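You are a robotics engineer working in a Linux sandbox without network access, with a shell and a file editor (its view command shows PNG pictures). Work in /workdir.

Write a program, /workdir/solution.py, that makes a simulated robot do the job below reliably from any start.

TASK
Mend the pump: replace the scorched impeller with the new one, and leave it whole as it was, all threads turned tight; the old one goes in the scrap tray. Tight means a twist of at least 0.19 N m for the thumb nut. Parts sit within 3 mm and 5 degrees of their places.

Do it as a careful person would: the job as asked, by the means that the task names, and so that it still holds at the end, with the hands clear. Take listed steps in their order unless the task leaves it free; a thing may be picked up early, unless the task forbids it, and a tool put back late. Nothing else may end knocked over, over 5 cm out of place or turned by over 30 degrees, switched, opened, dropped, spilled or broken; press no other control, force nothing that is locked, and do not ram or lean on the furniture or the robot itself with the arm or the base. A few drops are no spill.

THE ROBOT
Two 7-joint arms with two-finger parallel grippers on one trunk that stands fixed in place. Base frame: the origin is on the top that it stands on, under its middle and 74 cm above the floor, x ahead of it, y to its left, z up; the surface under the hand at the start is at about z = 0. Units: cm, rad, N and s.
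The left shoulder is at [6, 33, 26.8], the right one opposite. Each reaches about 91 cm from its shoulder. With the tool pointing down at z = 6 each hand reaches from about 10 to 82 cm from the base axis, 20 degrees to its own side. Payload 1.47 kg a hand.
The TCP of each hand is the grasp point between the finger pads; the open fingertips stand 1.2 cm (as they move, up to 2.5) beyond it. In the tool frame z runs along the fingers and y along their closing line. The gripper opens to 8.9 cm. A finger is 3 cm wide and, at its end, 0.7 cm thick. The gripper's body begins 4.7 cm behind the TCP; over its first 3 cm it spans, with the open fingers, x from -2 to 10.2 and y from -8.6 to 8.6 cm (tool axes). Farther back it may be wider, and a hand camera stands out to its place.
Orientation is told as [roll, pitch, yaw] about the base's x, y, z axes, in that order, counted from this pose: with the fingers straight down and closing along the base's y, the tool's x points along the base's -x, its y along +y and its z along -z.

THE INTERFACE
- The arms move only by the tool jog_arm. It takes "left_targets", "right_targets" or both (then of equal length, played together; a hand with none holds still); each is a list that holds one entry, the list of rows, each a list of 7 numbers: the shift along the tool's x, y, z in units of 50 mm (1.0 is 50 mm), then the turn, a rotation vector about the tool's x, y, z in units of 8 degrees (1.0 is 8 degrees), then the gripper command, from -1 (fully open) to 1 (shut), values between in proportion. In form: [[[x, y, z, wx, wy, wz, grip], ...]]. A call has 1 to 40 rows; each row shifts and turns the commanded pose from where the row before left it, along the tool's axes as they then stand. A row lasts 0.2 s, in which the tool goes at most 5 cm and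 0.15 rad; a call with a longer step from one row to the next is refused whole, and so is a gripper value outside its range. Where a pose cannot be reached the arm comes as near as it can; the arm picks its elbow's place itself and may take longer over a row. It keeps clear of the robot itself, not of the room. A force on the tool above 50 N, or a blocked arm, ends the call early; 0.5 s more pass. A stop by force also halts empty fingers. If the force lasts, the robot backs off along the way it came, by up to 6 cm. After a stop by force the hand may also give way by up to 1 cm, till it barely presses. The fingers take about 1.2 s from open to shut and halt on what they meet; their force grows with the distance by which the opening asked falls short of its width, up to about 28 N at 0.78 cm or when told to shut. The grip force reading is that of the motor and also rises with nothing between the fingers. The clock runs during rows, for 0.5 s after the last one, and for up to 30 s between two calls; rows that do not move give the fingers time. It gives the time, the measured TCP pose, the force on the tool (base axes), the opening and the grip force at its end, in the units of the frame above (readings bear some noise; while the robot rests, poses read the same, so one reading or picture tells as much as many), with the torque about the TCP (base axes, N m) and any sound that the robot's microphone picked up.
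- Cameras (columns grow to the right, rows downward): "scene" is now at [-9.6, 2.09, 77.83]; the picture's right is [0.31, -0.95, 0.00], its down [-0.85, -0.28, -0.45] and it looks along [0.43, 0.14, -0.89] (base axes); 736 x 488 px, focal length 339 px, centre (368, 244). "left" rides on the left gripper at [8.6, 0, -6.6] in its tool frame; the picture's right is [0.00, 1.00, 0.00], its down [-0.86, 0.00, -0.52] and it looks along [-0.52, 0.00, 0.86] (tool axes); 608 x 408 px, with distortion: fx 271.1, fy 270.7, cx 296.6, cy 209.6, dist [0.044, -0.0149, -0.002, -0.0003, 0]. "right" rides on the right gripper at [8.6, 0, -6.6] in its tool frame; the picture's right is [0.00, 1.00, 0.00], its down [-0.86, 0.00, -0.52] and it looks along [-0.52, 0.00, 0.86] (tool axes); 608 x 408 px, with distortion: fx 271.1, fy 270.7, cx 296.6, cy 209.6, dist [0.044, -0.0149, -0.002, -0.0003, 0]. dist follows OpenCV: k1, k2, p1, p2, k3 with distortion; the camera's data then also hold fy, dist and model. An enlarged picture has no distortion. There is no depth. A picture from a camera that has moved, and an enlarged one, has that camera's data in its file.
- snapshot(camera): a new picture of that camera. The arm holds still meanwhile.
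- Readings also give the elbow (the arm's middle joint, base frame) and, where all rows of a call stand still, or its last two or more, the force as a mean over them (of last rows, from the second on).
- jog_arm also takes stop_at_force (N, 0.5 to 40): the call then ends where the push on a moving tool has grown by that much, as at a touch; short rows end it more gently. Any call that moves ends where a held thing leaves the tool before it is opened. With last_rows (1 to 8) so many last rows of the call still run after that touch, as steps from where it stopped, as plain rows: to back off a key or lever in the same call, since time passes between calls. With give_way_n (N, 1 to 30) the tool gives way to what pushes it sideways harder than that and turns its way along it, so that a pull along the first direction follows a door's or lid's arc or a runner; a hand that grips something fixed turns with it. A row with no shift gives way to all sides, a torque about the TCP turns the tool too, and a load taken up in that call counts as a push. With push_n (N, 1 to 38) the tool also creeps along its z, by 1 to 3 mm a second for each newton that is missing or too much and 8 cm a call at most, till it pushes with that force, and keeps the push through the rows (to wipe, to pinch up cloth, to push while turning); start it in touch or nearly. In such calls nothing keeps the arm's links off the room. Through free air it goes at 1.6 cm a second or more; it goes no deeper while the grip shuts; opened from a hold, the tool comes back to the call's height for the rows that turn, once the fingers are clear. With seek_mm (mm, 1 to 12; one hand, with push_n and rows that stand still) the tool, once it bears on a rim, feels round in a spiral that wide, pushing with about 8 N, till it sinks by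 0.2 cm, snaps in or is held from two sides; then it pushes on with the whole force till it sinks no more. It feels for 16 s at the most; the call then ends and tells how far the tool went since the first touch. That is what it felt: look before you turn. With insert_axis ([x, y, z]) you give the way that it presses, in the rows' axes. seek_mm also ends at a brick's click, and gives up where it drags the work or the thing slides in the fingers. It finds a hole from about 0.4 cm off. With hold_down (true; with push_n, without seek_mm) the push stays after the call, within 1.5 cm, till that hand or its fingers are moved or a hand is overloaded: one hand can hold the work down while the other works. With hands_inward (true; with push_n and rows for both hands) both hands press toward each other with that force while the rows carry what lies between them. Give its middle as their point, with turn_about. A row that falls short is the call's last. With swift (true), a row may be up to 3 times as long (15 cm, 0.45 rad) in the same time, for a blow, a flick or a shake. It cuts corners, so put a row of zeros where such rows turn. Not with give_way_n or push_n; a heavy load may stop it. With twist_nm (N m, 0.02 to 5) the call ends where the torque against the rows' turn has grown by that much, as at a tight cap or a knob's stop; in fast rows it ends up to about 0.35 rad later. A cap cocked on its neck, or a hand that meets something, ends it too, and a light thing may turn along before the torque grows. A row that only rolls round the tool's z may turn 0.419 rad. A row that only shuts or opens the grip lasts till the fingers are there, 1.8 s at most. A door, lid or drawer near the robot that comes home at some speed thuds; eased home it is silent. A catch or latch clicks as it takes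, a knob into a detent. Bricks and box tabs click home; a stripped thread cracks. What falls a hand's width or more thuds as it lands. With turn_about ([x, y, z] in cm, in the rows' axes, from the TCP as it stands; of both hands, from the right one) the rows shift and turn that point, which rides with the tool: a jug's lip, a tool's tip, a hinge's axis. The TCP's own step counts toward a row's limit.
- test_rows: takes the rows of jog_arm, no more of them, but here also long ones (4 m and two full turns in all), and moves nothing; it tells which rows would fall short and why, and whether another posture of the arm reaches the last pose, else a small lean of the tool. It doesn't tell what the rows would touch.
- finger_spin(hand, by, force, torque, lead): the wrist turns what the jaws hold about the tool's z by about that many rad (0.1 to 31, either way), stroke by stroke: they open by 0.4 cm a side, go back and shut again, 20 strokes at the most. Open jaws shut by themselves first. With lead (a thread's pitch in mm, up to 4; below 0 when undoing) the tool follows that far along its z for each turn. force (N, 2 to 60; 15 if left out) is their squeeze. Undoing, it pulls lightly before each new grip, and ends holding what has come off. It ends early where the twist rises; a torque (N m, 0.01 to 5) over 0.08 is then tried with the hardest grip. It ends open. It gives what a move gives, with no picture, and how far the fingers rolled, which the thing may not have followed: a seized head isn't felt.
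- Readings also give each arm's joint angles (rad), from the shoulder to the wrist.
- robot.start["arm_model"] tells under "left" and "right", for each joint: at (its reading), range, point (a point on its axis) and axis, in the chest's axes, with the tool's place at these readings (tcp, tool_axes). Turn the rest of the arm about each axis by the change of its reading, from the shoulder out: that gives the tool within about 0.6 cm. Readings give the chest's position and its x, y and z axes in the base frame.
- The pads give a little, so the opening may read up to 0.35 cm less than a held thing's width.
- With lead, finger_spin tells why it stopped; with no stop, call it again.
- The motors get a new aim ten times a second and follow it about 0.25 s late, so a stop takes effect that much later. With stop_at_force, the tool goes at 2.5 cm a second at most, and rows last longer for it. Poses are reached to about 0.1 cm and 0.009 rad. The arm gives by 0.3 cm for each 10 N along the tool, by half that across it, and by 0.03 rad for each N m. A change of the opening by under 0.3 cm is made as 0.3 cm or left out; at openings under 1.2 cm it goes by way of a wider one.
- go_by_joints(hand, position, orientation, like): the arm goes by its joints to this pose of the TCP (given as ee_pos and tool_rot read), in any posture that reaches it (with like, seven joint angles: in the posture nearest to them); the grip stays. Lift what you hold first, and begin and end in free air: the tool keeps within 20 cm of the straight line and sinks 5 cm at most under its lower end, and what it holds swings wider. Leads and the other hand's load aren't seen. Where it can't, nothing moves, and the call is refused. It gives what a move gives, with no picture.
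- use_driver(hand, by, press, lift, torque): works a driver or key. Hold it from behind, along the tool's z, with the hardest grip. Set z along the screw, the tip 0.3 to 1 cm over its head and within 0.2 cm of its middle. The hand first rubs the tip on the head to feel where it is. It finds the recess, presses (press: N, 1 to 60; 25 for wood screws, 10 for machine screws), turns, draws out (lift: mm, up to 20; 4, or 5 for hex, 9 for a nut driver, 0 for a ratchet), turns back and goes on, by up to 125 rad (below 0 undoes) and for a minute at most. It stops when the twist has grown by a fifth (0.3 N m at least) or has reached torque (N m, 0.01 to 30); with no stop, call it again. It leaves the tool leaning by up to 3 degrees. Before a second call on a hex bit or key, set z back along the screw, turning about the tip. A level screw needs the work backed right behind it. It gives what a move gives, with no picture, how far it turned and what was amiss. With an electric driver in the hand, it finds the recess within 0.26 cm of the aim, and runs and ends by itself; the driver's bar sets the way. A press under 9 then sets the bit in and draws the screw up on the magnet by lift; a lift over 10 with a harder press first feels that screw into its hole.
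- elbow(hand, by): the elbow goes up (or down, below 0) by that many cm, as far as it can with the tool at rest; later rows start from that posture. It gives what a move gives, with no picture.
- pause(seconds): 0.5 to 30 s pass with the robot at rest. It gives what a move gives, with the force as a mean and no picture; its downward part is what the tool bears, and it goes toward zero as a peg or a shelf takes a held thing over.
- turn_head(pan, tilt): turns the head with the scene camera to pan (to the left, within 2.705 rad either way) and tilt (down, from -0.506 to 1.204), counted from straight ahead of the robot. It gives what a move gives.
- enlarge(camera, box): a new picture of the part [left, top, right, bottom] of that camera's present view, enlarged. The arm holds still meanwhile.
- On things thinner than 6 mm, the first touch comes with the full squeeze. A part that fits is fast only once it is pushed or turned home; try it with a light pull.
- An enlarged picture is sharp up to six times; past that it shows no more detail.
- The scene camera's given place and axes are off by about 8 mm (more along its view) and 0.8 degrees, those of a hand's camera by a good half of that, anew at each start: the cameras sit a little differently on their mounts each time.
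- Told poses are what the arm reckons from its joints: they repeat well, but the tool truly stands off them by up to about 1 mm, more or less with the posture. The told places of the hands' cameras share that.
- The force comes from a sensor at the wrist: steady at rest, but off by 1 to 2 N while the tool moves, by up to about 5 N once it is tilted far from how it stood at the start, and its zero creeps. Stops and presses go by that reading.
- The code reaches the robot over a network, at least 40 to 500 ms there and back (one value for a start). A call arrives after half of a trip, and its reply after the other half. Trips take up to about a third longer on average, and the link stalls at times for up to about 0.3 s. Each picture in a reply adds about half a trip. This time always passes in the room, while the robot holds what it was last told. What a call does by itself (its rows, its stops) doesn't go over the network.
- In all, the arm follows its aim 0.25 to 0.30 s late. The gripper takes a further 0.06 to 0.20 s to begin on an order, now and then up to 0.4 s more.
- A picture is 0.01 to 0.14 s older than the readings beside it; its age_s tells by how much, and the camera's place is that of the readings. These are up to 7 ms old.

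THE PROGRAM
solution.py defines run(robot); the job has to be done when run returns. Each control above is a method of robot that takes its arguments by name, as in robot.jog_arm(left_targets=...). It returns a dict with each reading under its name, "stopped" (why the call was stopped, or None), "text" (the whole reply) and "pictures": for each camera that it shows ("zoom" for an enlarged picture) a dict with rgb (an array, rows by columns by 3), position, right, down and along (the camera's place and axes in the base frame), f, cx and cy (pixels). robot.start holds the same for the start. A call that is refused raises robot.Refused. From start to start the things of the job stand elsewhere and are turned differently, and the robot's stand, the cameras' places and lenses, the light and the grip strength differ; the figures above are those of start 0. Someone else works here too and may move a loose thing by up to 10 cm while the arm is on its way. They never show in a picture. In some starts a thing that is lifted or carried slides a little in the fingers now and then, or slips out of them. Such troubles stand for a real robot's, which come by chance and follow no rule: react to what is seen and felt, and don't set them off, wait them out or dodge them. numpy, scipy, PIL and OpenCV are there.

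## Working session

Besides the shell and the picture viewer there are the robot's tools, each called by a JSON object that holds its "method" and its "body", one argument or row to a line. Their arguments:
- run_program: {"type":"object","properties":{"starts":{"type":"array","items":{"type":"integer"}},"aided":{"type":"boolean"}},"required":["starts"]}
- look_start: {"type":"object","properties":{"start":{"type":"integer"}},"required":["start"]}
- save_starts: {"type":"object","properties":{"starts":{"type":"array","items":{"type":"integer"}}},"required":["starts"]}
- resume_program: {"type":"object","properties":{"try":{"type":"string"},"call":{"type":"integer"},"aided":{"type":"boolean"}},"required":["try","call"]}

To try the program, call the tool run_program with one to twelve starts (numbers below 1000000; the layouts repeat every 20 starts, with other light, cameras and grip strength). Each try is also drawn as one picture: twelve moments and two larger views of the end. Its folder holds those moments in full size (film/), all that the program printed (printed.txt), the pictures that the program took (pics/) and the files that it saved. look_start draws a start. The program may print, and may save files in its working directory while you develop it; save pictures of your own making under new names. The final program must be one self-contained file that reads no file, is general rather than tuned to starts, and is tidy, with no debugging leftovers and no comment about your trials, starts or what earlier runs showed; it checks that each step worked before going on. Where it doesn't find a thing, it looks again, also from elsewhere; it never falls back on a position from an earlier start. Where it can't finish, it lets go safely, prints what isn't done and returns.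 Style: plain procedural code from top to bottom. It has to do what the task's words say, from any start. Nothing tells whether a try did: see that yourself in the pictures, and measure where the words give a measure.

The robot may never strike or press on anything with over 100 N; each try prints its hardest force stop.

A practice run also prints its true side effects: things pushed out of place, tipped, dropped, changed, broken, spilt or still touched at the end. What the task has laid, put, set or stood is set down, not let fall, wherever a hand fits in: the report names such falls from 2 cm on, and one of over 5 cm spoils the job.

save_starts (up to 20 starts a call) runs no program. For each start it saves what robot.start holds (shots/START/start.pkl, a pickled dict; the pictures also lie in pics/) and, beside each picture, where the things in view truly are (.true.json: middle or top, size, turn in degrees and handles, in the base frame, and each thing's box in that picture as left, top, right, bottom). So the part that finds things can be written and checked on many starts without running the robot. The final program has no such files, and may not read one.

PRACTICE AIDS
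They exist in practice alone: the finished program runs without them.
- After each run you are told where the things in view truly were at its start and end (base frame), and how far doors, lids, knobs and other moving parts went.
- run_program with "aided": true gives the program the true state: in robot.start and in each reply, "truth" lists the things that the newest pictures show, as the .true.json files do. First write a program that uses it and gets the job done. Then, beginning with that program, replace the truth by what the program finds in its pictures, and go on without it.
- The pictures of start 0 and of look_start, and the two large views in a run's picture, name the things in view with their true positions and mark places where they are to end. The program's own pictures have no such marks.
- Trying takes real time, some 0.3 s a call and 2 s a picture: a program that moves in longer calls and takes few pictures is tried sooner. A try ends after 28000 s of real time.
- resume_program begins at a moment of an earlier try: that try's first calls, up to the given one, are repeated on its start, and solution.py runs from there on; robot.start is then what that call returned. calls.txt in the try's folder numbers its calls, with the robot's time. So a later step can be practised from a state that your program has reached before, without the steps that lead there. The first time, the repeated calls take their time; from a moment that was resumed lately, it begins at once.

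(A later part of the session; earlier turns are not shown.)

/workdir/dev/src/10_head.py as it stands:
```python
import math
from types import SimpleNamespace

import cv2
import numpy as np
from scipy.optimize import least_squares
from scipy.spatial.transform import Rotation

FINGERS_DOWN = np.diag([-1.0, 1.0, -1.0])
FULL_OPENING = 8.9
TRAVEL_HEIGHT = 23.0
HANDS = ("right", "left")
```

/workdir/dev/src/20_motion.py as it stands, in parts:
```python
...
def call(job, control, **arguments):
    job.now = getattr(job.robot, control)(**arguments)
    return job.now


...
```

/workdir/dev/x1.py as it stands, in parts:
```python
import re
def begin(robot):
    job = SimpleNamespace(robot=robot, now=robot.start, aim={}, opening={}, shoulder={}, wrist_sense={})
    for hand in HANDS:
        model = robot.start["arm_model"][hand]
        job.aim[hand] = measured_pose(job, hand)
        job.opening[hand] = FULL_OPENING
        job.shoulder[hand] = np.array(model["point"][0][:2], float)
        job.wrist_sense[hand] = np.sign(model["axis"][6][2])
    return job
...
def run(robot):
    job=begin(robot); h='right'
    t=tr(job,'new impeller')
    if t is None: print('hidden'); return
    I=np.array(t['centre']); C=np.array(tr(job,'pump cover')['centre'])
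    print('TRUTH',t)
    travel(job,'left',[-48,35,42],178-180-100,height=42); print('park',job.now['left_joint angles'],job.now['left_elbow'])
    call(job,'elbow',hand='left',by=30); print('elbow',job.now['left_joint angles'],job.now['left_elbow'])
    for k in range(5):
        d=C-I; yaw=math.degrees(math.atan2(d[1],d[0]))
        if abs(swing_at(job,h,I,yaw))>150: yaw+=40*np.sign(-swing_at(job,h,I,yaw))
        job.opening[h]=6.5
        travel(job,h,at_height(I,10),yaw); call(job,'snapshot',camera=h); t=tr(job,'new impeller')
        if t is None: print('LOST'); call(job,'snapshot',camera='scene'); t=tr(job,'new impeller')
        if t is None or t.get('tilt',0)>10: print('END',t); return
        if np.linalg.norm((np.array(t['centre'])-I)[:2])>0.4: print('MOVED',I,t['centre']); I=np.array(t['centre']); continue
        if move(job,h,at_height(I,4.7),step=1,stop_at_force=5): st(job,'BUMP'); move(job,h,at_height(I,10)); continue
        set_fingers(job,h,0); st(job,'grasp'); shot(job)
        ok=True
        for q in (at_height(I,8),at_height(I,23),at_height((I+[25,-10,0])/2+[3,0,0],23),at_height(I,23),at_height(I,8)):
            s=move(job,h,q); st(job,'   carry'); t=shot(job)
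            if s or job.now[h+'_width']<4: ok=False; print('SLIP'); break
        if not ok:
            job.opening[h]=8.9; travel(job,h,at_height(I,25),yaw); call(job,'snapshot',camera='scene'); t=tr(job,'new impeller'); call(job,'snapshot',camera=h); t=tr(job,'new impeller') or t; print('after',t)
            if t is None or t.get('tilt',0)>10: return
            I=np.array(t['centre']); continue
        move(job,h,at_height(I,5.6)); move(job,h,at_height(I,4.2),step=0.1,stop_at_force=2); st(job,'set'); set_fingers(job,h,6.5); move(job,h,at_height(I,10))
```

{"method": "run_program", "body": {
  "starts": [102,103,104,106,107,108,110,114,115,116,117,119],
  "aided": true
}}

```text
start 102: the program crashed; ended at 23 s after 8 calls; force stops 0; side effects: wp impeller is still touched; picture: runs/016_start102/film.png
truly, at the start (base frame, cm): new impeller middle [18.8, -7.3, 1.8], turned -146.0 degrees; pump cover middle [29.6, 7.5, 11.4], turned -90.0 degrees; thumb nut middle [33.7, 8.0, 11.3], turned -90.0 degrees; thumb nut middle [26.3, 12.7, 11.3], turned -90.0 degrees; thumb nut middle [25.5, 3.7, 11.3], turned -90.0 degrees; scrap top [29.0, 26.5, 0.4], turned -86.0 degrees; scrap tray middle [29.0, 26.5, 1.3], turned -86.0 degrees; pump leaflet middle [63.7, 11.9, 13.3], turned -94.0 degrees; copper elbow middle [46.5, 55.0, 1.4], turned 130.0 degrees
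truly, at the end (base frame, cm): new impeller middle [18.8, -7.3, 1.8], turned -146.0 degrees; pump cover middle [29.6, 7.5, 11.4], turned -90.0 degrees; thumb nut middle [33.7, 8.0, 11.3], turned -90.0 degrees; thumb nut middle [26.3, 12.7, 11.3], turned -90.0 degrees; thumb nut middle [25.5, 3.7, 11.3], turned -90.0 degrees; scrap top [29.0, 26.5, 0.4], turned -86.0 degrees; scrap tray middle [29.0, 26.5, 1.3], turned -86.0 degrees; chiller plate middle [35.5, -46.4, 1.5], turned 0.0 degrees
TRUTH {'name': 'new impeller', 'centre': [18.8, -7.3, 1.8], 'size': [4.8, 4.8, 3.7], 'yaw': -146.0, 'tilt': 0, 'foot_top_z': [0.0, 3.7]}
park [-0.724, -0.764, -1.529, 1.012, -0.855, 1.991, -1.314] [-12.52, 23.61, 48.09]
elbow [-0.438, -0.382, -2.442, 1.066, -0.244, 1.773, -1.604] [-8.69, 29.9, 52.51]
grasp t 22.4 p [18.79, -7.26, 4.69] F [0.0, -0.2, 0.3] w 4.96 g 27.4  
Traceback (most recent call last):
  File "solution.py", line 190, in run
    set_fingers(job,h,0); st(job,'grasp'); shot(job)
                                           ~~~~^^^^^
  File "solution.py", line 171, in shot
    if t: print('      truth',t['centre'],t.get('yaw'),t.get('tilt'),'rel',np.round(np.array(t['centre'])-job.now['right_ee_pos'],2))
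                                                                                                          ~~~~~~~^^^^^^^^^^^^^^^^
KeyError: 'right_ee_pos'

start 103: the program crashed; ended at 20 s after 8 calls; force stops 0; side effects: wp impeller is still touched; picture: runs/016_start103/film.png
truly, at the start (base frame, cm): new impeller middle [12.8, -3.8, 1.8], turned -109.0 degrees; pump cover middle [29.6, 7.6, 11.4], turned -90.0 degrees; thumb nut middle [33.7, 8.0, 11.3], turned -90.0 degrees; thumb nut middle [26.3, 12.7, 11.3], turned -90.0 degrees; thumb nut middle [25.5, 3.7, 11.3], turned -90.0 degrees; pump leaflet middle [54.4, 4.0, 13.3], turned -95.0 degrees; copper elbow middle [46.5, 55.0, 1.4], turned 130.0 degrees; masking tape middle [66.0, 47.0, 1.3], turned -65.0 degrees; scrap tray middle [20.7, 33.6, 1.3], turned -105.0 degrees
truly, at the end (base frame, cm): new impeller middle [12.8, -3.8, 1.8], turned -109.0 degrees; pump cover middle [29.6, 7.6, 11.4], turned -90.0 degrees; thumb nut middle [33.7, 8.0, 11.3], turned -90.0 degrees; thumb nut middle [26.3, 12.7, 11.3], turned -90.0 degrees; thumb nut middle [25.5, 3.7, 11.3], turned -90.0 degrees; scrap top [20.7, 33.6, 0.4], turned -105.0 degrees; scrap tray middle [20.7, 33.6, 1.3], turned -105.0 degrees; pump leaflet middle [54.4, 4.0, 13.3], turned -95.0 degrees
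TRUTH {'name': 'new impeller', 'centre': [12.8, -3.8, 1.8], 'size': [4.8, 4.8, 3.7], 'yaw': -109.0, 'tilt': 0, 'foot_top_z': [0.0, 3.7]}
park [-2.615, 0.393, -0.735, 1.059, 0.264, 1.78, -1.894] [-8.6, 37.39, 52.4]
elbow [-2.613, 0.393, -0.735, 1.059, 0.262, 1.78, -1.892] [-8.6, 37.39, 52.4]
grasp t 19.8 p [12.75, -3.84, 4.72] F [-0.1, -0.1, 0.5] w 4.92 g 27.1  
Traceback (most recent call last):
  File "solution.py", line 190, in run
    set_fingers(job,h,0); st(job,'grasp'); shot(job)
                                           ~~~~^^^^^
  File "solution.py", line 171, in shot
    if t: print('      truth',t['centre'],t.get('yaw'),t.get('tilt'),'rel',np.round(np.array(t['centre'])-job.now['right_ee_pos'],2))
                                                                                                          ~~~~~~~^^^^^^^^^^^^^^^^
KeyError: 'right_ee_pos'

start 104: the program crashed; ended at 22 s after 7 calls; force stops 0; side effects: wp impeller is still touched; picture: runs/016_start104/film.png
truly, at the start (base frame, cm): new impeller middle [23.8, 3.8, 1.8], turned 110.0 degrees; thrust bush middle [23.5, 23.0, 10.8], turned -90.0 degrees; pump cover middle [24.6, 22.5, 11.4], turned -90.0 degrees; thumb nut middle [28.7, 23.0, 11.3], turned -90.0 degrees; thumb nut middle [21.3, 27.7, 11.3], turned -90.0 degrees; thumb nut middle [20.5, 18.7, 11.3], turned -90.0 degrees; scrap top [22.1, 46.8, 0.4], turned -115.0 degrees; scrap tray middle [22.1, 46.8, 1.3], turned -115.0 degrees; pump leaflet middle [48.8, 25.9, 13.3], turned -84.0 degrees; copper elbow middle [41.5, 70.0, 1.4], turned 130.0 degrees
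truly, at the end (base frame, cm): new impeller middle [23.8, 3.8, 1.8], turned 110.0 degrees; pump cover middle [24.6, 22.5, 11.4], turned -90.0 degrees; thumb nut middle [28.7, 23.0, 11.3], turned -90.0 degrees; thumb nut middle [21.3, 27.7, 11.3], turned -90.0 degrees; thumb nut middle [20.5, 18.7, 11.3], turned -90.0 degrees; scrap top [22.1, 46.8, 0.4], turned -115.0 degrees; pump leaflet middle [48.8, 25.9, 13.3], turned -84.0 degrees; chiller plate middle [30.5, -31.4, 1.5], turned 0.0 degrees; scrap tray middle [22.1, 46.8, 1.3], turned -115.0 degrees; chiller plate middle [30.5, -39.6, 1.5], turned 0.0 degrees
TRUTH {'name': 'new impeller', 'centre': [23.8, 3.8, 1.8], 'size': [4.8, 4.8, 3.7], 'yaw': 110.0, 'tilt': 0, 'foot_top_z': [0.0, 3.7]}
park [-2.457, 0.463, -1.019, 1.061, 0.4, 1.805, -1.967] [-8.9, 39.31, 51.81]
elbow [-2.536, 0.417, -0.864, 1.065, 0.318, 1.785, -1.923] [-8.61, 38.2, 52.21]
grasp t 21.7 p [23.73, 3.78, 4.79] F [0.1, -0.2, 0.2] w 5.01 g 21.4  
Traceback (most recent call last):
  File "solution.py", line 190, in run
    set_fingers(job,h,0); st(job,'grasp'); shot(job)
                                           ~~~~^^^^^
  File "solution.py", line 171, in shot
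    if t: print('      truth',t['centre'],t.get('yaw'),t.get('tilt'),'rel',np.round(np.array(t['centre'])-job.now['right_ee_pos'],2))
                                                                                                          ~~~~~~~^^^^^^^^^^^^^^^^
KeyError: 'right_ee_pos'

start 106: the program crashed; ended at 22 s after 8 calls; force stops 0; side effects: wp impeller is still touched; picture: runs/016_start106/film.png
truly, at the start (base frame, cm): new impeller middle [16.3, -11.7, 1.8], turned -115.0 degrees; thrust bush middle [23.5, 3.0, 10.8], turned -90.0 degrees; pump cover middle [24.6, 2.5, 11.4], turned -90.0 degrees; thumb nut middle [28.7, 3.0, 11.3], turned -90.0 degrees; thumb nut middle [21.3, 7.7, 11.3], turned -90.0 degrees; thumb nut middle [20.5, -1.3, 11.3], turned -90.0 degrees; scrap top [19.0, 17.6, 0.4], turned -8.0 degrees; pump leaflet middle [55.3, 5.9, 13.3], turned -107.0 degrees; scrap tray middle [19.0, 17.6, 1.3], turned -8.0 degrees
truly, at the end (base frame, cm): new impeller middle [16.3, -11.7, 1.9], turned -115.0 degrees; thrust bush middle [23.5, 3.0, 10.8], turned -90.0 degrees; pump cover middle [24.6, 2.5, 11.4], turned -90.0 degrees; thumb nut middle [28.7, 3.0, 11.3], turned -90.0 degrees; thumb nut middle [21.3, 7.7, 11.3], turned -90.0 degrees; thumb nut middle [20.5, -1.3, 11.3], turned -90.0 degrees; scrap top [19.0, 17.6, 0.4], turned -8.0 degrees; scrap tray middle [19.0, 17.6, 1.3], turned -8.0 degrees; pump leaflet middle [55.3, 5.9, 13.3], turned -107.0 degrees; chiller plate middle [30.5, -51.4, 1.5], turned 0.0 degrees
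TRUTH {'name': 'new impeller', 'centre': [16.3, -11.7, 1.8], 'size': [4.8, 4.8, 3.7], 'yaw': -115.0, 'tilt': 0, 'foot_top_z': [0.0, 3.7]}
park [-0.724, -0.756, -1.536, 1.018, -0.846, 1.984, -1.316] [-12.4, 23.7, 48.2]
elbow [-0.428, -0.375, -2.454, 1.073, -0.239, 1.768, -1.607] [-8.58, 30.0, 52.61]
grasp t 21.8 p [16.29, -11.69, 4.68] F [-0.1, 0.2, 0.3] w 5.0 g 27.0  
Traceback (most recent call last):
  File "solution.py", line 190, in run
    set_fingers(job,h,0); st(job,'grasp'); shot(job)
                                           ~~~~^^^^^
  File "solution.py", line 171, in shot
    if t: print('      truth',t['centre'],t.get('yaw'),t.get('tilt'),'rel',np.round(np.array(t['centre'])-job.now['right_ee_pos'],2))
                                                                                                          ~~~~~~~^^^^^^^^^^^^^^^^
KeyError: 'right_ee_pos'

start 107: the program crashed; ended at 27 s after 9 calls; force stops 0; side effects: wp impeller is still touched; picture: runs/016_start107/film.png
truly, at the start (base frame, cm): new impeller middle [21.8, -9.5, 1.8], turned 154.0 degrees; pump cover middle [19.6, 2.6, 11.4], turned -90.0 degrees; thumb nut middle [23.7, 3.0, 11.3], turned -90.0 degrees; thumb nut middle [16.3, 7.7, 11.3], turned -90.0 degrees; thumb nut middle [15.5, -1.3, 11.3], turned -90.0 degrees; scrap top [31.3, 30.8, 0.4], turned -83.0 degrees; scrap tray middle [31.3, 30.8, 1.3], turned -83.0 degrees; pump leaflet middle [54.1, 1.3, 13.3], turned -91.0 degrees; copper elbow middle [36.5, 50.0, 1.4], turned 130.0 degrees; masking tape middle [56.0, 42.0, 1.3], turned -65.0 degrees
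truly, at the end (base frame, cm): new impeller middle [21.8, -9.5, 1.8], turned 155.0 degrees; pump cover middle [19.6, 2.6, 11.4], turned -90.0 degrees; thumb nut middle [23.7, 3.0, 11.3], turned -90.0 degrees; thumb nut middle [16.3, 7.7, 11.3], turned -90.0 degrees; thumb nut middle [15.5, -1.3, 11.3], turned -90.0 degrees; scrap top [31.3, 30.8, 0.4], turned -83.0 degrees; pump leaflet middle [54.1, 1.3, 13.3], turned -91.0 degrees; scrap tray middle [31.3, 30.8, 1.3], turned -83.0 degrees; chiller plate middle [25.5, -51.4, 1.5], turned 0.0 degrees
TRUTH {'name': 'new impeller', 'centre': [21.8, -9.5, 1.8], 'size': [4.8, 4.8, 3.7], 'yaw': 154.0, 'tilt': 0, 'foot_top_z': [0.0, 3.7]}
park [-0.716, -0.611, -1.782, 1.044, -0.628, 1.881, -1.403] [-10.7, 25.31, 50.21]
elbow [-0.241, -0.335, -2.74, 1.073, -0.127, 1.754, -1.665] [-8.29, 31.6, 52.89]
grasp t 27.4 p [21.75, -9.5, 4.83] F [0.0, 0.3, 0.2] w 4.91 g 27.6  
Traceback (most recent call last):
  File "solution.py", line 190, in run
    set_fingers(job,h,0); st(job,'grasp'); shot(job)
                                           ~~~~^^^^^
  File "solution.py", line 171, in shot
    if t: print('      truth',t['centre'],t.get('yaw'),t.get('tilt'),'rel',np.round(np.array(t['centre'])-job.now['right_ee_pos'],2))
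                                                                                                          ~~~~~~~^^^^^^^^^^^^^^^^
KeyError: 'right_ee_pos'

start 108: the program crashed; ended at 27 s after 8 calls; force stops 0; side effects: wp impeller is still touched; picture: runs/016_start108/film.png
truly, at the start (base frame, cm): new impeller middle [22.1, -0.3, 1.8], turned 117.0 degrees; pump cover middle [24.6, 12.6, 11.4], turned -90.0 degrees; thumb nut middle [28.7, 13.0, 11.3], turned -90.0 degrees; thumb nut middle [21.3, 17.7, 11.3], turned -90.0 degrees; thumb nut middle [20.5, 8.7, 11.3], turned -90.0 degrees; scrap top [28.6, 29.5, 0.4], turned -159.0 degrees; pump leaflet middle [52.9, 16.9, 13.3], turned -104.0 degrees; copper elbow middle [41.5, 60.0, 1.4], turned 130.0 degrees; masking tape middle [61.0, 52.0, 1.3], turned -65.0 degrees; scrap tray middle [28.6, 29.5, 1.3], turned -159.0 degrees; outlet fitting middle [5.5, 64.0, 1.4], turned -3.0 degrees
truly, at the end (base frame, cm): new impeller middle [22.1, -0.3, 1.8], turned 117.0 degrees; pump cover middle [24.6, 12.6, 11.4], turned -90.0 degrees; thumb nut middle [28.7, 13.0, 11.3], turned -90.0 degrees; thumb nut middle [21.3, 17.7, 11.3], turned -90.0 degrees; thumb nut middle [20.5, 8.7, 11.3], turned -90.0 degrees; scrap top [28.6, 29.5, 0.4], turned -159.0 degrees; scrap tray middle [28.6, 29.5, 1.3], turned -159.0 degrees; pump leaflet middle [52.9, 16.9, 13.3], turned -104.0 degrees; chiller plate middle [30.5, -41.4, 1.5], turned 0.0 degrees
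TRUTH {'name': 'new impeller', 'centre': [22.1, -0.3, 1.8], 'size': [4.8, 4.8, 3.7], 'yaw': 117.0, 'tilt': 0, 'foot_top_z': [0.0, 3.7]}
park [-2.501, 0.426, -0.92, 1.073, 0.342, 1.787, -1.937] [-8.5, 38.6, 52.2]
elbow [-2.625, 0.374, -0.7, 1.079, 0.241, 1.766, -1.88] [-8.19, 37.22, 52.6]
grasp t 26.6 p [22.07, -0.37, 4.66] F [0.2, -0.2, 0.5] w 4.88 g 27.1  
Traceback (most recent call last):
  File "solution.py", line 190, in run
    set_fingers(job,h,0); st(job,'grasp'); shot(job)
                                           ~~~~^^^^^
  File "solution.py", line 171, in shot
    if t: print('      truth',t['centre'],t.get('yaw'),t.get('tilt'),'rel',np.round(np.array(t['centre'])-job.now['right_ee_pos'],2))
                                                                                                          ~~~~~~~^^^^^^^^^^^^^^^^
KeyError: 'right_ee_pos'

start 110: the program crashed; ended at 25 s after 8 calls; force stops 0; side effects: wp impeller is still touched; picture: runs/016_start110/film.png
truly, at the start (base frame, cm): new impeller middle [21.2, 1.6, 1.8], turned -164.0 degrees; pump cover middle [24.6, 12.6, 11.4], turned -90.0 degrees; thumb nut middle [28.7, 13.0, 11.3], turned -90.0 degrees; thumb nut middle [21.3, 17.7, 11.3], turned -90.0 degrees; thumb nut middle [20.5, 8.7, 11.3], turned -90.0 degrees; scrap top [25.1, 47.3, 0.4], turned -125.0 degrees; pump leaflet middle [49.1, 11.2, 13.3], turned -101.0 degrees; scrap tray middle [25.1, 47.3, 1.3], turned -125.0 degrees; copper elbow middle [41.5, 60.0, 1.4], turned 130.0 degrees
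truly, at the end (base frame, cm): new impeller middle [21.2, 1.6, 1.8], turned -164.0 degrees; pump cover middle [24.6, 12.6, 11.4], turned -90.0 degrees; thumb nut middle [28.7, 13.0, 11.3], turned -90.0 degrees; thumb nut middle [21.3, 17.7, 11.3], turned -90.0 degrees; thumb nut middle [20.5, 8.7, 11.3], turned -90.0 degrees; scrap top [25.1, 47.3, 0.4], turned -125.0 degrees; pump leaflet middle [49.1, 11.2, 13.3], turned -101.0 degrees; chiller plate middle [30.5, -41.4, 1.5], turned 0.0 degrees
TRUTH {'name': 'new impeller', 'centre': [21.2, 1.6, 1.8], 'size': [4.8, 4.8, 3.7], 'yaw': -164.0, 'tilt': 0, 'foot_top_z': [0.0, 3.7]}
park [-2.454, 0.468, -1.033, 1.059, 0.408, 1.81, -1.97] [-8.9, 39.42, 51.71]
elbow [-2.552, 0.407, -0.833, 1.068, 0.302, 1.782, -1.913] [-8.5, 38.01, 52.3]
grasp t 24.8 p [21.22, 1.55, 4.81] F [0.0, 0.0, 0.2] w 4.96 g 26.8  
Traceback (most recent call last):
  File "solution.py", line 190, in run
    set_fingers(job,h,0); st(job,'grasp'); shot(job)
                                           ~~~~^^^^^
  File "solution.py", line 171, in shot
    if t: print('      truth',t['centre'],t.get('yaw'),t.get('tilt'),'rel',np.round(np.array(t['centre'])-job.now['right_ee_pos'],2))
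                                                                                                          ~~~~~~~^^^^^^^^^^^^^^^^
KeyError: 'right_ee_pos'

start 114: the program crashed; ended at 28 s after 9 calls; force stops 0; side effects: wp impeller is still touched; picture: runs/016_start114/film.png
truly, at the start (base frame, cm): new impeller middle [31.9, -9.5, 1.8], turned -111.0 degrees; thrust bush middle [28.5, 3.0, 10.8], turned -90.0 degrees; pump cover middle [29.6, 2.5, 11.4], turned -90.0 degrees; thumb nut middle [33.7, 3.0, 11.3], turned -90.0 degrees; thumb nut middle [26.3, 7.7, 11.3], turned -90.0 degrees; thumb nut middle [25.5, -1.3, 11.3], turned -90.0 degrees; scrap top [37.7, 17.9, 0.4], turned 132.0 degrees; scrap tray middle [37.7, 17.9, 1.3], turned 132.0 degrees; pump leaflet middle [65.5, 3.8, 13.3], turned -87.0 degrees
truly, at the end (base frame, cm): new impeller middle [31.8, -9.6, 1.8], turned -110.0 degrees; thrust bush middle [28.5, 3.0, 10.8], turned -90.0 degrees; pump cover middle [29.6, 2.5, 11.4], turned -90.0 degrees; thumb nut middle [33.7, 3.0, 11.3], turned -90.0 degrees; thumb nut middle [26.3, 7.7, 11.3], turned -90.0 degrees; thumb nut middle [25.5, -1.3, 11.3], turned -90.0 degrees; scrap top [37.7, 17.9, 0.4], turned 132.0 degrees; scrap tray middle [37.7, 17.9, 1.3], turned 132.0 degrees; pump leaflet middle [65.5, 3.8, 13.3], turned -87.0 degrees; chiller plate middle [35.5, -51.4, 1.5], turned 0.0 degrees
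TRUTH {'name': 'new impeller', 'centre': [31.9, -9.5, 1.8], 'size': [4.8, 4.8, 3.7], 'yaw': -111.0, 'tilt': 0, 'foot_top_z': [0.0, 3.7]}
park [-0.684, -0.927, -1.271, 0.997, -1.108, 2.124, -1.232] [-14.6, 22.58, 45.6]
elbow [-0.044, -0.318, -3.03, 1.082, -0.033, 1.745, -1.726] [-8.08, 33.0, 53.01]
grasp t 28.1 p [31.84, -9.45, 4.59] F [-0.2, 0.0, 0.1] w 4.84 g 27.4  
Traceback (most recent call last):
  File "solution.py", line 190, in run
    set_fingers(job,h,0); st(job,'grasp'); shot(job)
                                           ~~~~^^^^^
  File "solution.py", line 171, in shot
    if t: print('      truth',t['centre'],t.get('yaw'),t.get('tilt'),'rel',np.round(np.array(t['centre'])-job.now['right_ee_pos'],2))
                                                                                                          ~~~~~~~^^^^^^^^^^^^^^^^
KeyError: 'right_ee_pos'

start 115: the program crashed; ended at 18 s after 7 calls; force stops 0; side effects: wp impeller is still touched; picture: runs/016_start115/film.png
truly, at the start (base frame, cm): new impeller middle [18.6, 1.8, 1.8], turned -59.0 degrees; thrust bush middle [28.5, 13.0, 10.8], turned -90.0 degrees; pump cover middle [29.6, 12.5, 11.4], turned -90.0 degrees; thumb nut middle [33.7, 13.0, 11.3], turned -90.0 degrees; thumb nut middle [26.3, 17.7, 11.3], turned -90.0 degrees; thumb nut middle [25.5, 8.7, 11.3], turned -90.0 degrees; scrap top [23.4, 42.6, 0.4], turned -76.0 degrees; copper elbow middle [46.5, 60.0, 1.4], turned 130.0 degrees; pump leaflet middle [57.2, 14.8, 13.3], turned -79.0 degrees; scrap tray middle [23.4, 42.6, 1.3], turned -76.0 degrees
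truly, at the end (base frame, cm): new impeller middle [18.6, 1.8, 1.8], turned -59.0 degrees; pump cover middle [29.6, 12.5, 11.4], turned -90.0 degrees; thumb nut middle [33.7, 13.0, 11.3], turned -90.0 degrees; thumb nut middle [26.3, 17.7, 11.3], turned -90.0 degrees; thumb nut middle [25.5, 8.7, 11.3], turned -90.0 degrees; scrap top [23.4, 42.6, 0.4], turned -76.0 degrees; pump leaflet middle [57.2, 14.8, 13.3], turned -79.0 degrees; scrap tray middle [23.4, 42.6, 1.3], turned -76.0 degrees
TRUTH {'name': 'new impeller', 'centre': [18.6, 1.8, 1.8], 'size': [4.8, 4.8, 3.7], 'yaw': -59.0, 'tilt': 0, 'foot_top_z': [0.0, 3.7]}
park [-2.473, 0.459, -0.998, 1.059, 0.393, 1.805, -1.962] [-8.91, 39.19, 51.79]
elbow [-2.557, 0.412, -0.829, 1.063, 0.305, 1.782, -1.913] [-8.59, 38.0, 52.2]
grasp t 17.5 p [18.52, 1.78, 4.75] F [0.0, -0.2, 0.3] w 4.88 g 27.4  
Traceback (most recent call last):
  File "solution.py", line 190, in run
    set_fingers(job,h,0); st(job,'grasp'); shot(job)
                                           ~~~~^^^^^
  File "solution.py", line 171, in shot
    if t: print('      truth',t['centre'],t.get('yaw'),t.get('tilt'),'rel',np.round(np.array(t['centre'])-job.now['right_ee_pos'],2))
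                                                                                                          ~~~~~~~^^^^^^^^^^^^^^^^
KeyError: 'right_ee_pos'

start 116: the program crashed; ended at 13 s after 4 calls; force stops 0; side effects: none; picture: runs/016_start116/film.png
truly, at the start (base frame, cm): new impeller middle [21.8, -5.6, 1.8], turned 55.0 degrees; pump cover middle [29.6, 7.6, 11.4], turned -90.0 degrees; thumb nut middle [33.7, 8.0, 11.3], turned -90.0 degrees; thumb nut middle [26.3, 12.7, 11.3], turned -90.0 degrees; thumb nut middle [25.5, 3.7, 11.3], turned -90.0 degrees; scrap top [26.5, 43.9, 0.4], turned -96.0 degrees; pump leaflet middle [62.3, 8.5, 13.3], turned -76.0 degrees; scrap tray middle [26.5, 43.9, 1.3], turned -96.0 degrees; copper elbow middle [46.5, 55.0, 1.4], turned 130.0 degrees
truly, at the end (base frame, cm): new impeller middle [24.0, -11.7, 1.9], turned 63.0 degrees; pump cover middle [29.6, 7.6, 11.4], turned -90.0 degrees; thumb nut middle [33.7, 8.0, 11.3], turned -90.0 degrees; thumb nut middle [26.3, 12.7, 11.3], turned -90.0 degrees; thumb nut middle [25.5, 3.7, 11.3], turned -90.0 degrees; scrap top [26.5, 43.9, 0.4], turned -96.0 degrees; pump leaflet middle [62.3, 8.5, 13.3], turned -76.0 degrees; chiller plate middle [35.5, -46.4, 1.5], turned 0.0 degrees
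TRUTH {'name': 'new impeller', 'centre': [21.8, -5.6, 1.8], 'size': [4.8, 4.8, 3.7], 'yaw': 55.0, 'tilt': 0, 'foot_top_z': [0.0, 3.7]}
park [-2.466, 0.45, -0.995, 1.066, 0.384, 1.799, -1.962] [-8.7, 39.09, 51.91]
elbow [-2.583, 0.393, -0.775, 1.072, 0.276, 1.777, -1.901] [-8.4, 37.7, 52.41]
MOVED [21.8 -5.6  1.8] [23.9, -11.3, 1.8]
Traceback (most recent call last):
  File "solution.py", line 185, in run
    travel(job,h,at_height(I,10),yaw); call(job,'snapshot',camera=h); t=tr(job,'new impeller')
    ~~~~~~^^^^^^^^^^^^^^^^^^^^^^^^^^^
  File "solution.py", line 151, in travel
    return jog(job, hand, rows_through(job, hand, route(job, hand, place, yaw, lean, height)))
                                                  ~~~~~^^^^^^^^^^^^^^^^^^^^^^^^^^^^^^^^^^^^^
  File "solution.py", line 133, in route
    present_swing(job, hand), tool_angles(axes)[1]],
    ~~~~~~~~~~~~~^^^^^^^^^^^
  File "solution.py", line 64, in present_swing
    joint = math.degrees(job.now[hand + "_joint angles"][6]) * job.wrist_sense[hand]
                         ~~~~~~~^^^^^^^^^^^^^^^^^^^^^^^^
KeyError: 'right_joint angles'

start 117: the program crashed; ended at 23 s after 8 calls; force stops 0; side effects: wp impeller is still touched; picture: runs/016_start117/film.png
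truly, at the start (base frame, cm): new impeller middle [34.4, 1.0, 1.8], turned 7.0 degrees; thrust bush middle [23.5, 13.0, 10.8], turned -90.0 degrees; pump cover middle [24.6, 12.5, 11.4], turned -90.0 degrees; thumb nut middle [28.7, 13.0, 11.3], turned -90.0 degrees; thumb nut middle [21.3, 17.7, 11.3], turned -90.0 degrees; thumb nut middle [20.5, 8.7, 11.3], turned -90.0 degrees; scorched impeller middle [23.5, 13.0, 8.4], turned -90.0 degrees; scrap top [24.1, 48.3, 0.4], turned -121.0 degrees; scrap tray middle [24.1, 48.3, 1.3], turned -121.0 degrees; copper elbow middle [41.5, 60.0, 1.4], turned 130.0 degrees; masking tape middle [61.0, 52.0, 1.3], turned -65.0 degrees; pump leaflet middle [58.8, 9.5, 13.3], turned -91.0 degrees
truly, at the end (base frame, cm): new impeller middle [34.4, 1.0, 1.8], turned 7.0 degrees; pump cover middle [24.6, 12.5, 11.4], turned -90.0 degrees; thumb nut middle [28.7, 13.0, 11.3], turned -90.0 degrees; thumb nut middle [21.3, 17.7, 11.3], turned -90.0 degrees; thumb nut middle [20.5, 8.7, 11.3], turned -90.0 degrees; scrap top [24.1, 48.3, 0.4], turned -121.0 degrees; pump leaflet middle [58.8, 9.5, 13.3], turned -91.0 degrees; chiller plate middle [30.5, -41.4, 1.5], turned 0.0 degrees
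TRUTH {'name': 'new impeller', 'centre': [34.4, 1.0, 1.8], 'size': [4.8, 4.8, 3.7], 'yaw': 7.0, 'tilt': 0, 'foot_top_z': [0.0, 3.7]}
park [-2.456, 0.461, -1.021, 1.065, 0.4, 1.803, -1.963] [-8.79, 39.3, 51.8]
elbow [-2.545, 0.41, -0.845, 1.068, 0.307, 1.782, -1.915] [-8.5, 38.08, 52.3]
grasp t 23.3 p [34.39, 1.05, 4.78] F [0.0, -0.1, 0.2] w 4.89 g 28.1  
Traceback (most recent call last):
  File "solution.py", line 190, in run
    set_fingers(job,h,0); st(job,'grasp'); shot(job)
                                           ~~~~^^^^^
  File "solution.py", line 171, in shot
    if t: print('      truth',t['centre'],t.get('yaw'),t.get('tilt'),'rel',np.round(np.array(t['centre'])-job.now['right_ee_pos'],2))
                                                                                                          ~~~~~~~^^^^^^^^^^^^^^^^
KeyError: 'right_ee_pos'

start 119: the program crashed; ended at 26 s after 8 calls; force stops 0; side effects: wp impeller is still touched; picture: runs/016_start119/film.png
truly, at the start (base frame, cm): new impeller middle [34.2, -6.7, 1.8], turned 83.0 degrees; thrust bush middle [28.5, 18.0, 10.8], turned -90.0 degrees; pump cover middle [29.6, 17.6, 11.4], turned -90.0 degrees; thumb nut middle [33.7, 18.0, 11.3], turned -90.0 degrees; thumb nut middle [26.3, 22.7, 11.3], turned -90.0 degrees; thumb nut middle [25.5, 13.7, 11.3], turned -90.0 degrees; pump leaflet middle [53.0, 14.8, 13.3], turned -95.0 degrees; copper elbow middle [46.5, 65.0, 1.4], turned 130.0 degrees; scrap tray middle [27.8, 47.6, 1.3], turned -103.0 degrees; masking tape middle [66.0, 57.0, 1.3], turned -65.0 degrees
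truly, at the end (base frame, cm): new impeller middle [34.1, -6.7, 1.8], turned 83.0 degrees; pump cover middle [29.6, 17.6, 11.4], turned -90.0 degrees; thumb nut middle [33.7, 18.0, 11.3], turned -90.0 degrees; thumb nut middle [26.3, 22.7, 11.3], turned -90.0 degrees; thumb nut middle [25.5, 13.7, 11.3], turned -90.0 degrees; scrap top [27.8, 47.6, 0.4], turned -103.0 degrees; pump leaflet middle [53.0, 14.8, 13.3], turned -95.0 degrees; chiller plate middle [35.5, -36.4, 1.5], turned 0.0 degrees; chiller plate middle [35.5, -44.6, 1.5], turned 0.0 degrees; tool box middle [65.5, -31.0, 6.2], turned -88.0 degrees; tool box lid middle [65.4, -31.0, 16.7], turned to -0.0 degrees (shut 0.0, open 105.0); plate rest middle [35.5, -48.7, 0.6], turned -90.0 degrees
truly, parts that move: tool box lid turns from 0 (shut) to 105 (open) degrees: -0 at the start, -0 to -0 on the way, -0 at the end
TRUTH {'name': 'new impeller', 'centre': [34.2, -6.7, 1.8], 'size': [4.8, 4.8, 3.7], 'yaw': 83.0, 'tilt': 0, 'foot_top_z': [0.0, 3.7]}
park [-2.501, 0.435, -0.934, 1.068, 0.356, 1.792, -1.946] [-8.7, 38.71, 52.1]
elbow [-2.632, 0.375, -0.696, 1.075, 0.244, 1.768, -1.883] [-8.29, 37.09, 52.59]
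grasp t 25.8 p [34.1, -6.76, 4.8] F [0.1, 0.1, 0.4] w 5.0 g 27.3  
Traceback (most recent call last):
  File "solution.py", line 190, in run
    set_fingers(job,h,0); st(job,'grasp'); shot(job)
                                           ~~~~^^^^^
  File "solution.py", line 171, in shot
    if t: print('      truth',t['centre'],t.get('yaw'),t.get('tilt'),'rel',np.round(np.array(t['centre'])-job.now['right_ee_pos'],2))
                                                                                                          ~~~~~~~^^^^^^^^^^^^^^^^
KeyError: 'right_ee_pos'
```

```bash
cd /workdir; python - <<'E'
import re
p='dev/src/20_motion.py'; s=open(p).read()
s=s.replace('''    job.now = getattr(job.robot, control)(**arguments)
    return job.now
''','''    reply = getattr(job.robot, control)(**arguments)
    job.now.update(reply)
    return reply
''')
open(p,'w').write(s)
p='dev/x1.py'; s=open(p).read()
s=s.replace('now=robot.start,','now=dict(robot.start),').replace("import re\n","import re,builtins\ndef print(*a):\n    with open('log.txt','a') as f: builtins.print(*a,file=f)\n")
s=s.replace("call(job,'elbow',hand='left',by=30); print('elbow',job.now['left_joint angles'],job.now['left_elbow'])",
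"""try:
        call(job,'go_by_joints',hand='left',position=job.now['left_ee_pos'],orientation=job.now['left_tool_rot'],like=[-3.0,0.33,0,1.07,0,1.75,job.now['left_joint angles'][6]]); print('joints',job.now['left_joint angles'],job.now['left_elbow'],job.now['time'])
    except robot.Refused as e: print('refused',e)""")
open(p,'w').write(s)
E
cat dev/src/10_head.py dev/src/20_motion.py dev/x1.py > solution.py; python -c "import solution"
```

```text
(no output)
```

{"method": "run_program", "body": {
  "starts": [106],
  "aided": true
}}

```text
start 106: the program ran to its end; ended at 125 s after 98 calls; force stops 0; side effects: none; picture: runs/017_start106/film.png
truly, at the start (base frame, cm): new impeller middle [16.3, -11.7, 1.8], turned -115.0 degrees; thrust bush middle [23.5, 3.0, 10.8], turned -90.0 degrees; pump cover middle [24.6, 2.5, 11.4], turned -90.0 degrees; thumb nut middle [28.7, 3.0, 11.3], turned -90.0 degrees; thumb nut middle [21.3, 7.7, 11.3], turned -90.0 degrees; thumb nut middle [20.5, -1.3, 11.3], turned -90.0 degrees; scrap top [19.0, 17.6, 0.4], turned -8.0 degrees; pump leaflet middle [55.3, 5.9, 13.3], turned -107.0 degrees; scrap tray middle [19.0, 17.6, 1.3], turned -8.0 degrees
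truly, at the end (base frame, cm): new impeller middle [16.5, -11.6, 1.8], turned -115.0 degrees; thrust bush middle [23.5, 3.0, 10.8], turned -90.0 degrees; pump cover middle [24.6, 2.5, 11.4], turned -90.0 degrees; thumb nut middle [28.7, 3.0, 11.3], turned -90.0 degrees; thumb nut middle [21.3, 7.7, 11.3], turned -90.0 degrees; thumb nut middle [20.5, -1.3, 11.3], turned -90.0 degrees; scrap top [19.0, 17.6, 0.4], turned -8.0 degrees; scrap tray middle [19.0, 17.6, 1.3], turned -8.0 degrees; pump leaflet middle [55.3, 5.9, 13.3], turned -107.0 degrees; chiller plate middle [30.5, -51.4, 1.5], turned 0.0 degrees
```

```bash
cd /workdir; head -24 runs/017_start106/log.txt | cut -c1-220; grep -c . runs/017_start106/log.txt
```

```text
TRUTH {'name': 'new impeller', 'centre': [16.3, -11.7, 1.8], 'size': [4.8, 4.8, 3.7], 'yaw': -115.0, 'tilt': 0, 'foot_top_z': [0.0, 3.7]}
park [-0.724, -0.756, -1.536, 1.018, -0.846, 1.984, -1.316] [-12.4, 23.7, 48.2]
joints [-3.018, 0.318, -0.12, 1.079, 0.04, 1.747, -1.766] [-8.11, 34.11, 53.01] 14.5
grasp t 23.5 p [16.3, -11.62, 4.72] F [-0.2, -0.3, 0.6] w 5.0 g 26.9  
      truth [16.2, -11.7, 1.8] -115.0 0 rel [-0.1  -0.08 -2.92]
   carry t 24.6 p [16.23, -11.75, 8.04] F [0.0, 0.2, -1.1] w 5.0 g 27.1  
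      truth [16.2, -11.8, 5.2] -115.0 0 rel [-0.03 -0.05 -2.84]
   carry t 26.2 p [16.24, -11.7, 23.02] F [0.0, 0.0, -0.9] w 5.0 g 27.3  
      truth [16.2, -11.7, 20.2] -115.0 0 rel [-0.04  0.   -2.82]
   carry t 27.7 p [23.64, -10.86, 22.95] F [0.0, -0.1, -1.0] w 5.0 g 27.4  
      truth [23.6, -10.9, 20.1] -115.0 0 rel [-0.04 -0.04 -2.85]
   carry t 29.1 p [16.28, -11.71, 22.97] F [0.0, 0.1, -1.0] w 5.0 g 27.6  
      truth [16.3, -11.7, 20.1] -115.0 0 rel [ 0.02  0.01 -2.87]
   carry t 30.8 p [16.24, -11.69, 8.04] F [-0.1, -0.1, -0.9] w 5.0 g 27.1  
      truth [16.2, -11.7, 5.2] -115.0 0 rel [-0.04 -0.01 -2.84]
set t 35.0 p [16.3, -11.64, 4.72] F [0.2, 0.1, 0.1] w 5.0 g 27.7 stopped in row 12 (right hand): the force on the tool changed by as much as was asked; the commanded pose now lies on the row's line, as far along as the t
grasp t 44.2 p [16.29, -11.7, 4.73] F [-0.1, -0.1, 0.4] w 5.0 g 27.2  
      truth [16.3, -11.7, 1.9] -115.0 0 rel [ 0.01  0.   -2.83]
   carry t 45.3 p [16.31, -11.75, 8.0] F [-0.1, 0.1, -0.7] w 5.0 g 26.5  
      truth [16.3, -11.7, 5.1] -115.0 0 rel [-0.01  0.05 -2.9 ]
   carry t 47.0 p [16.29, -11.75, 23.0] F [0.0, 0.3, -1.0] w 5.0 g 27.0  
      truth [16.3, -11.7, 20.1] -115.0 0 rel [ 0.01  0.05 -2.9 ]
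   carry t 49.0 p [23.64, -10.79, 23.06] F [-0.1, 0.2, -0.9] w 5.0 g 26.9  
      truth [23.6, -10.8, 20.2] -115.0 0 rel [-0.04 -0.01 -2.86]
68
```

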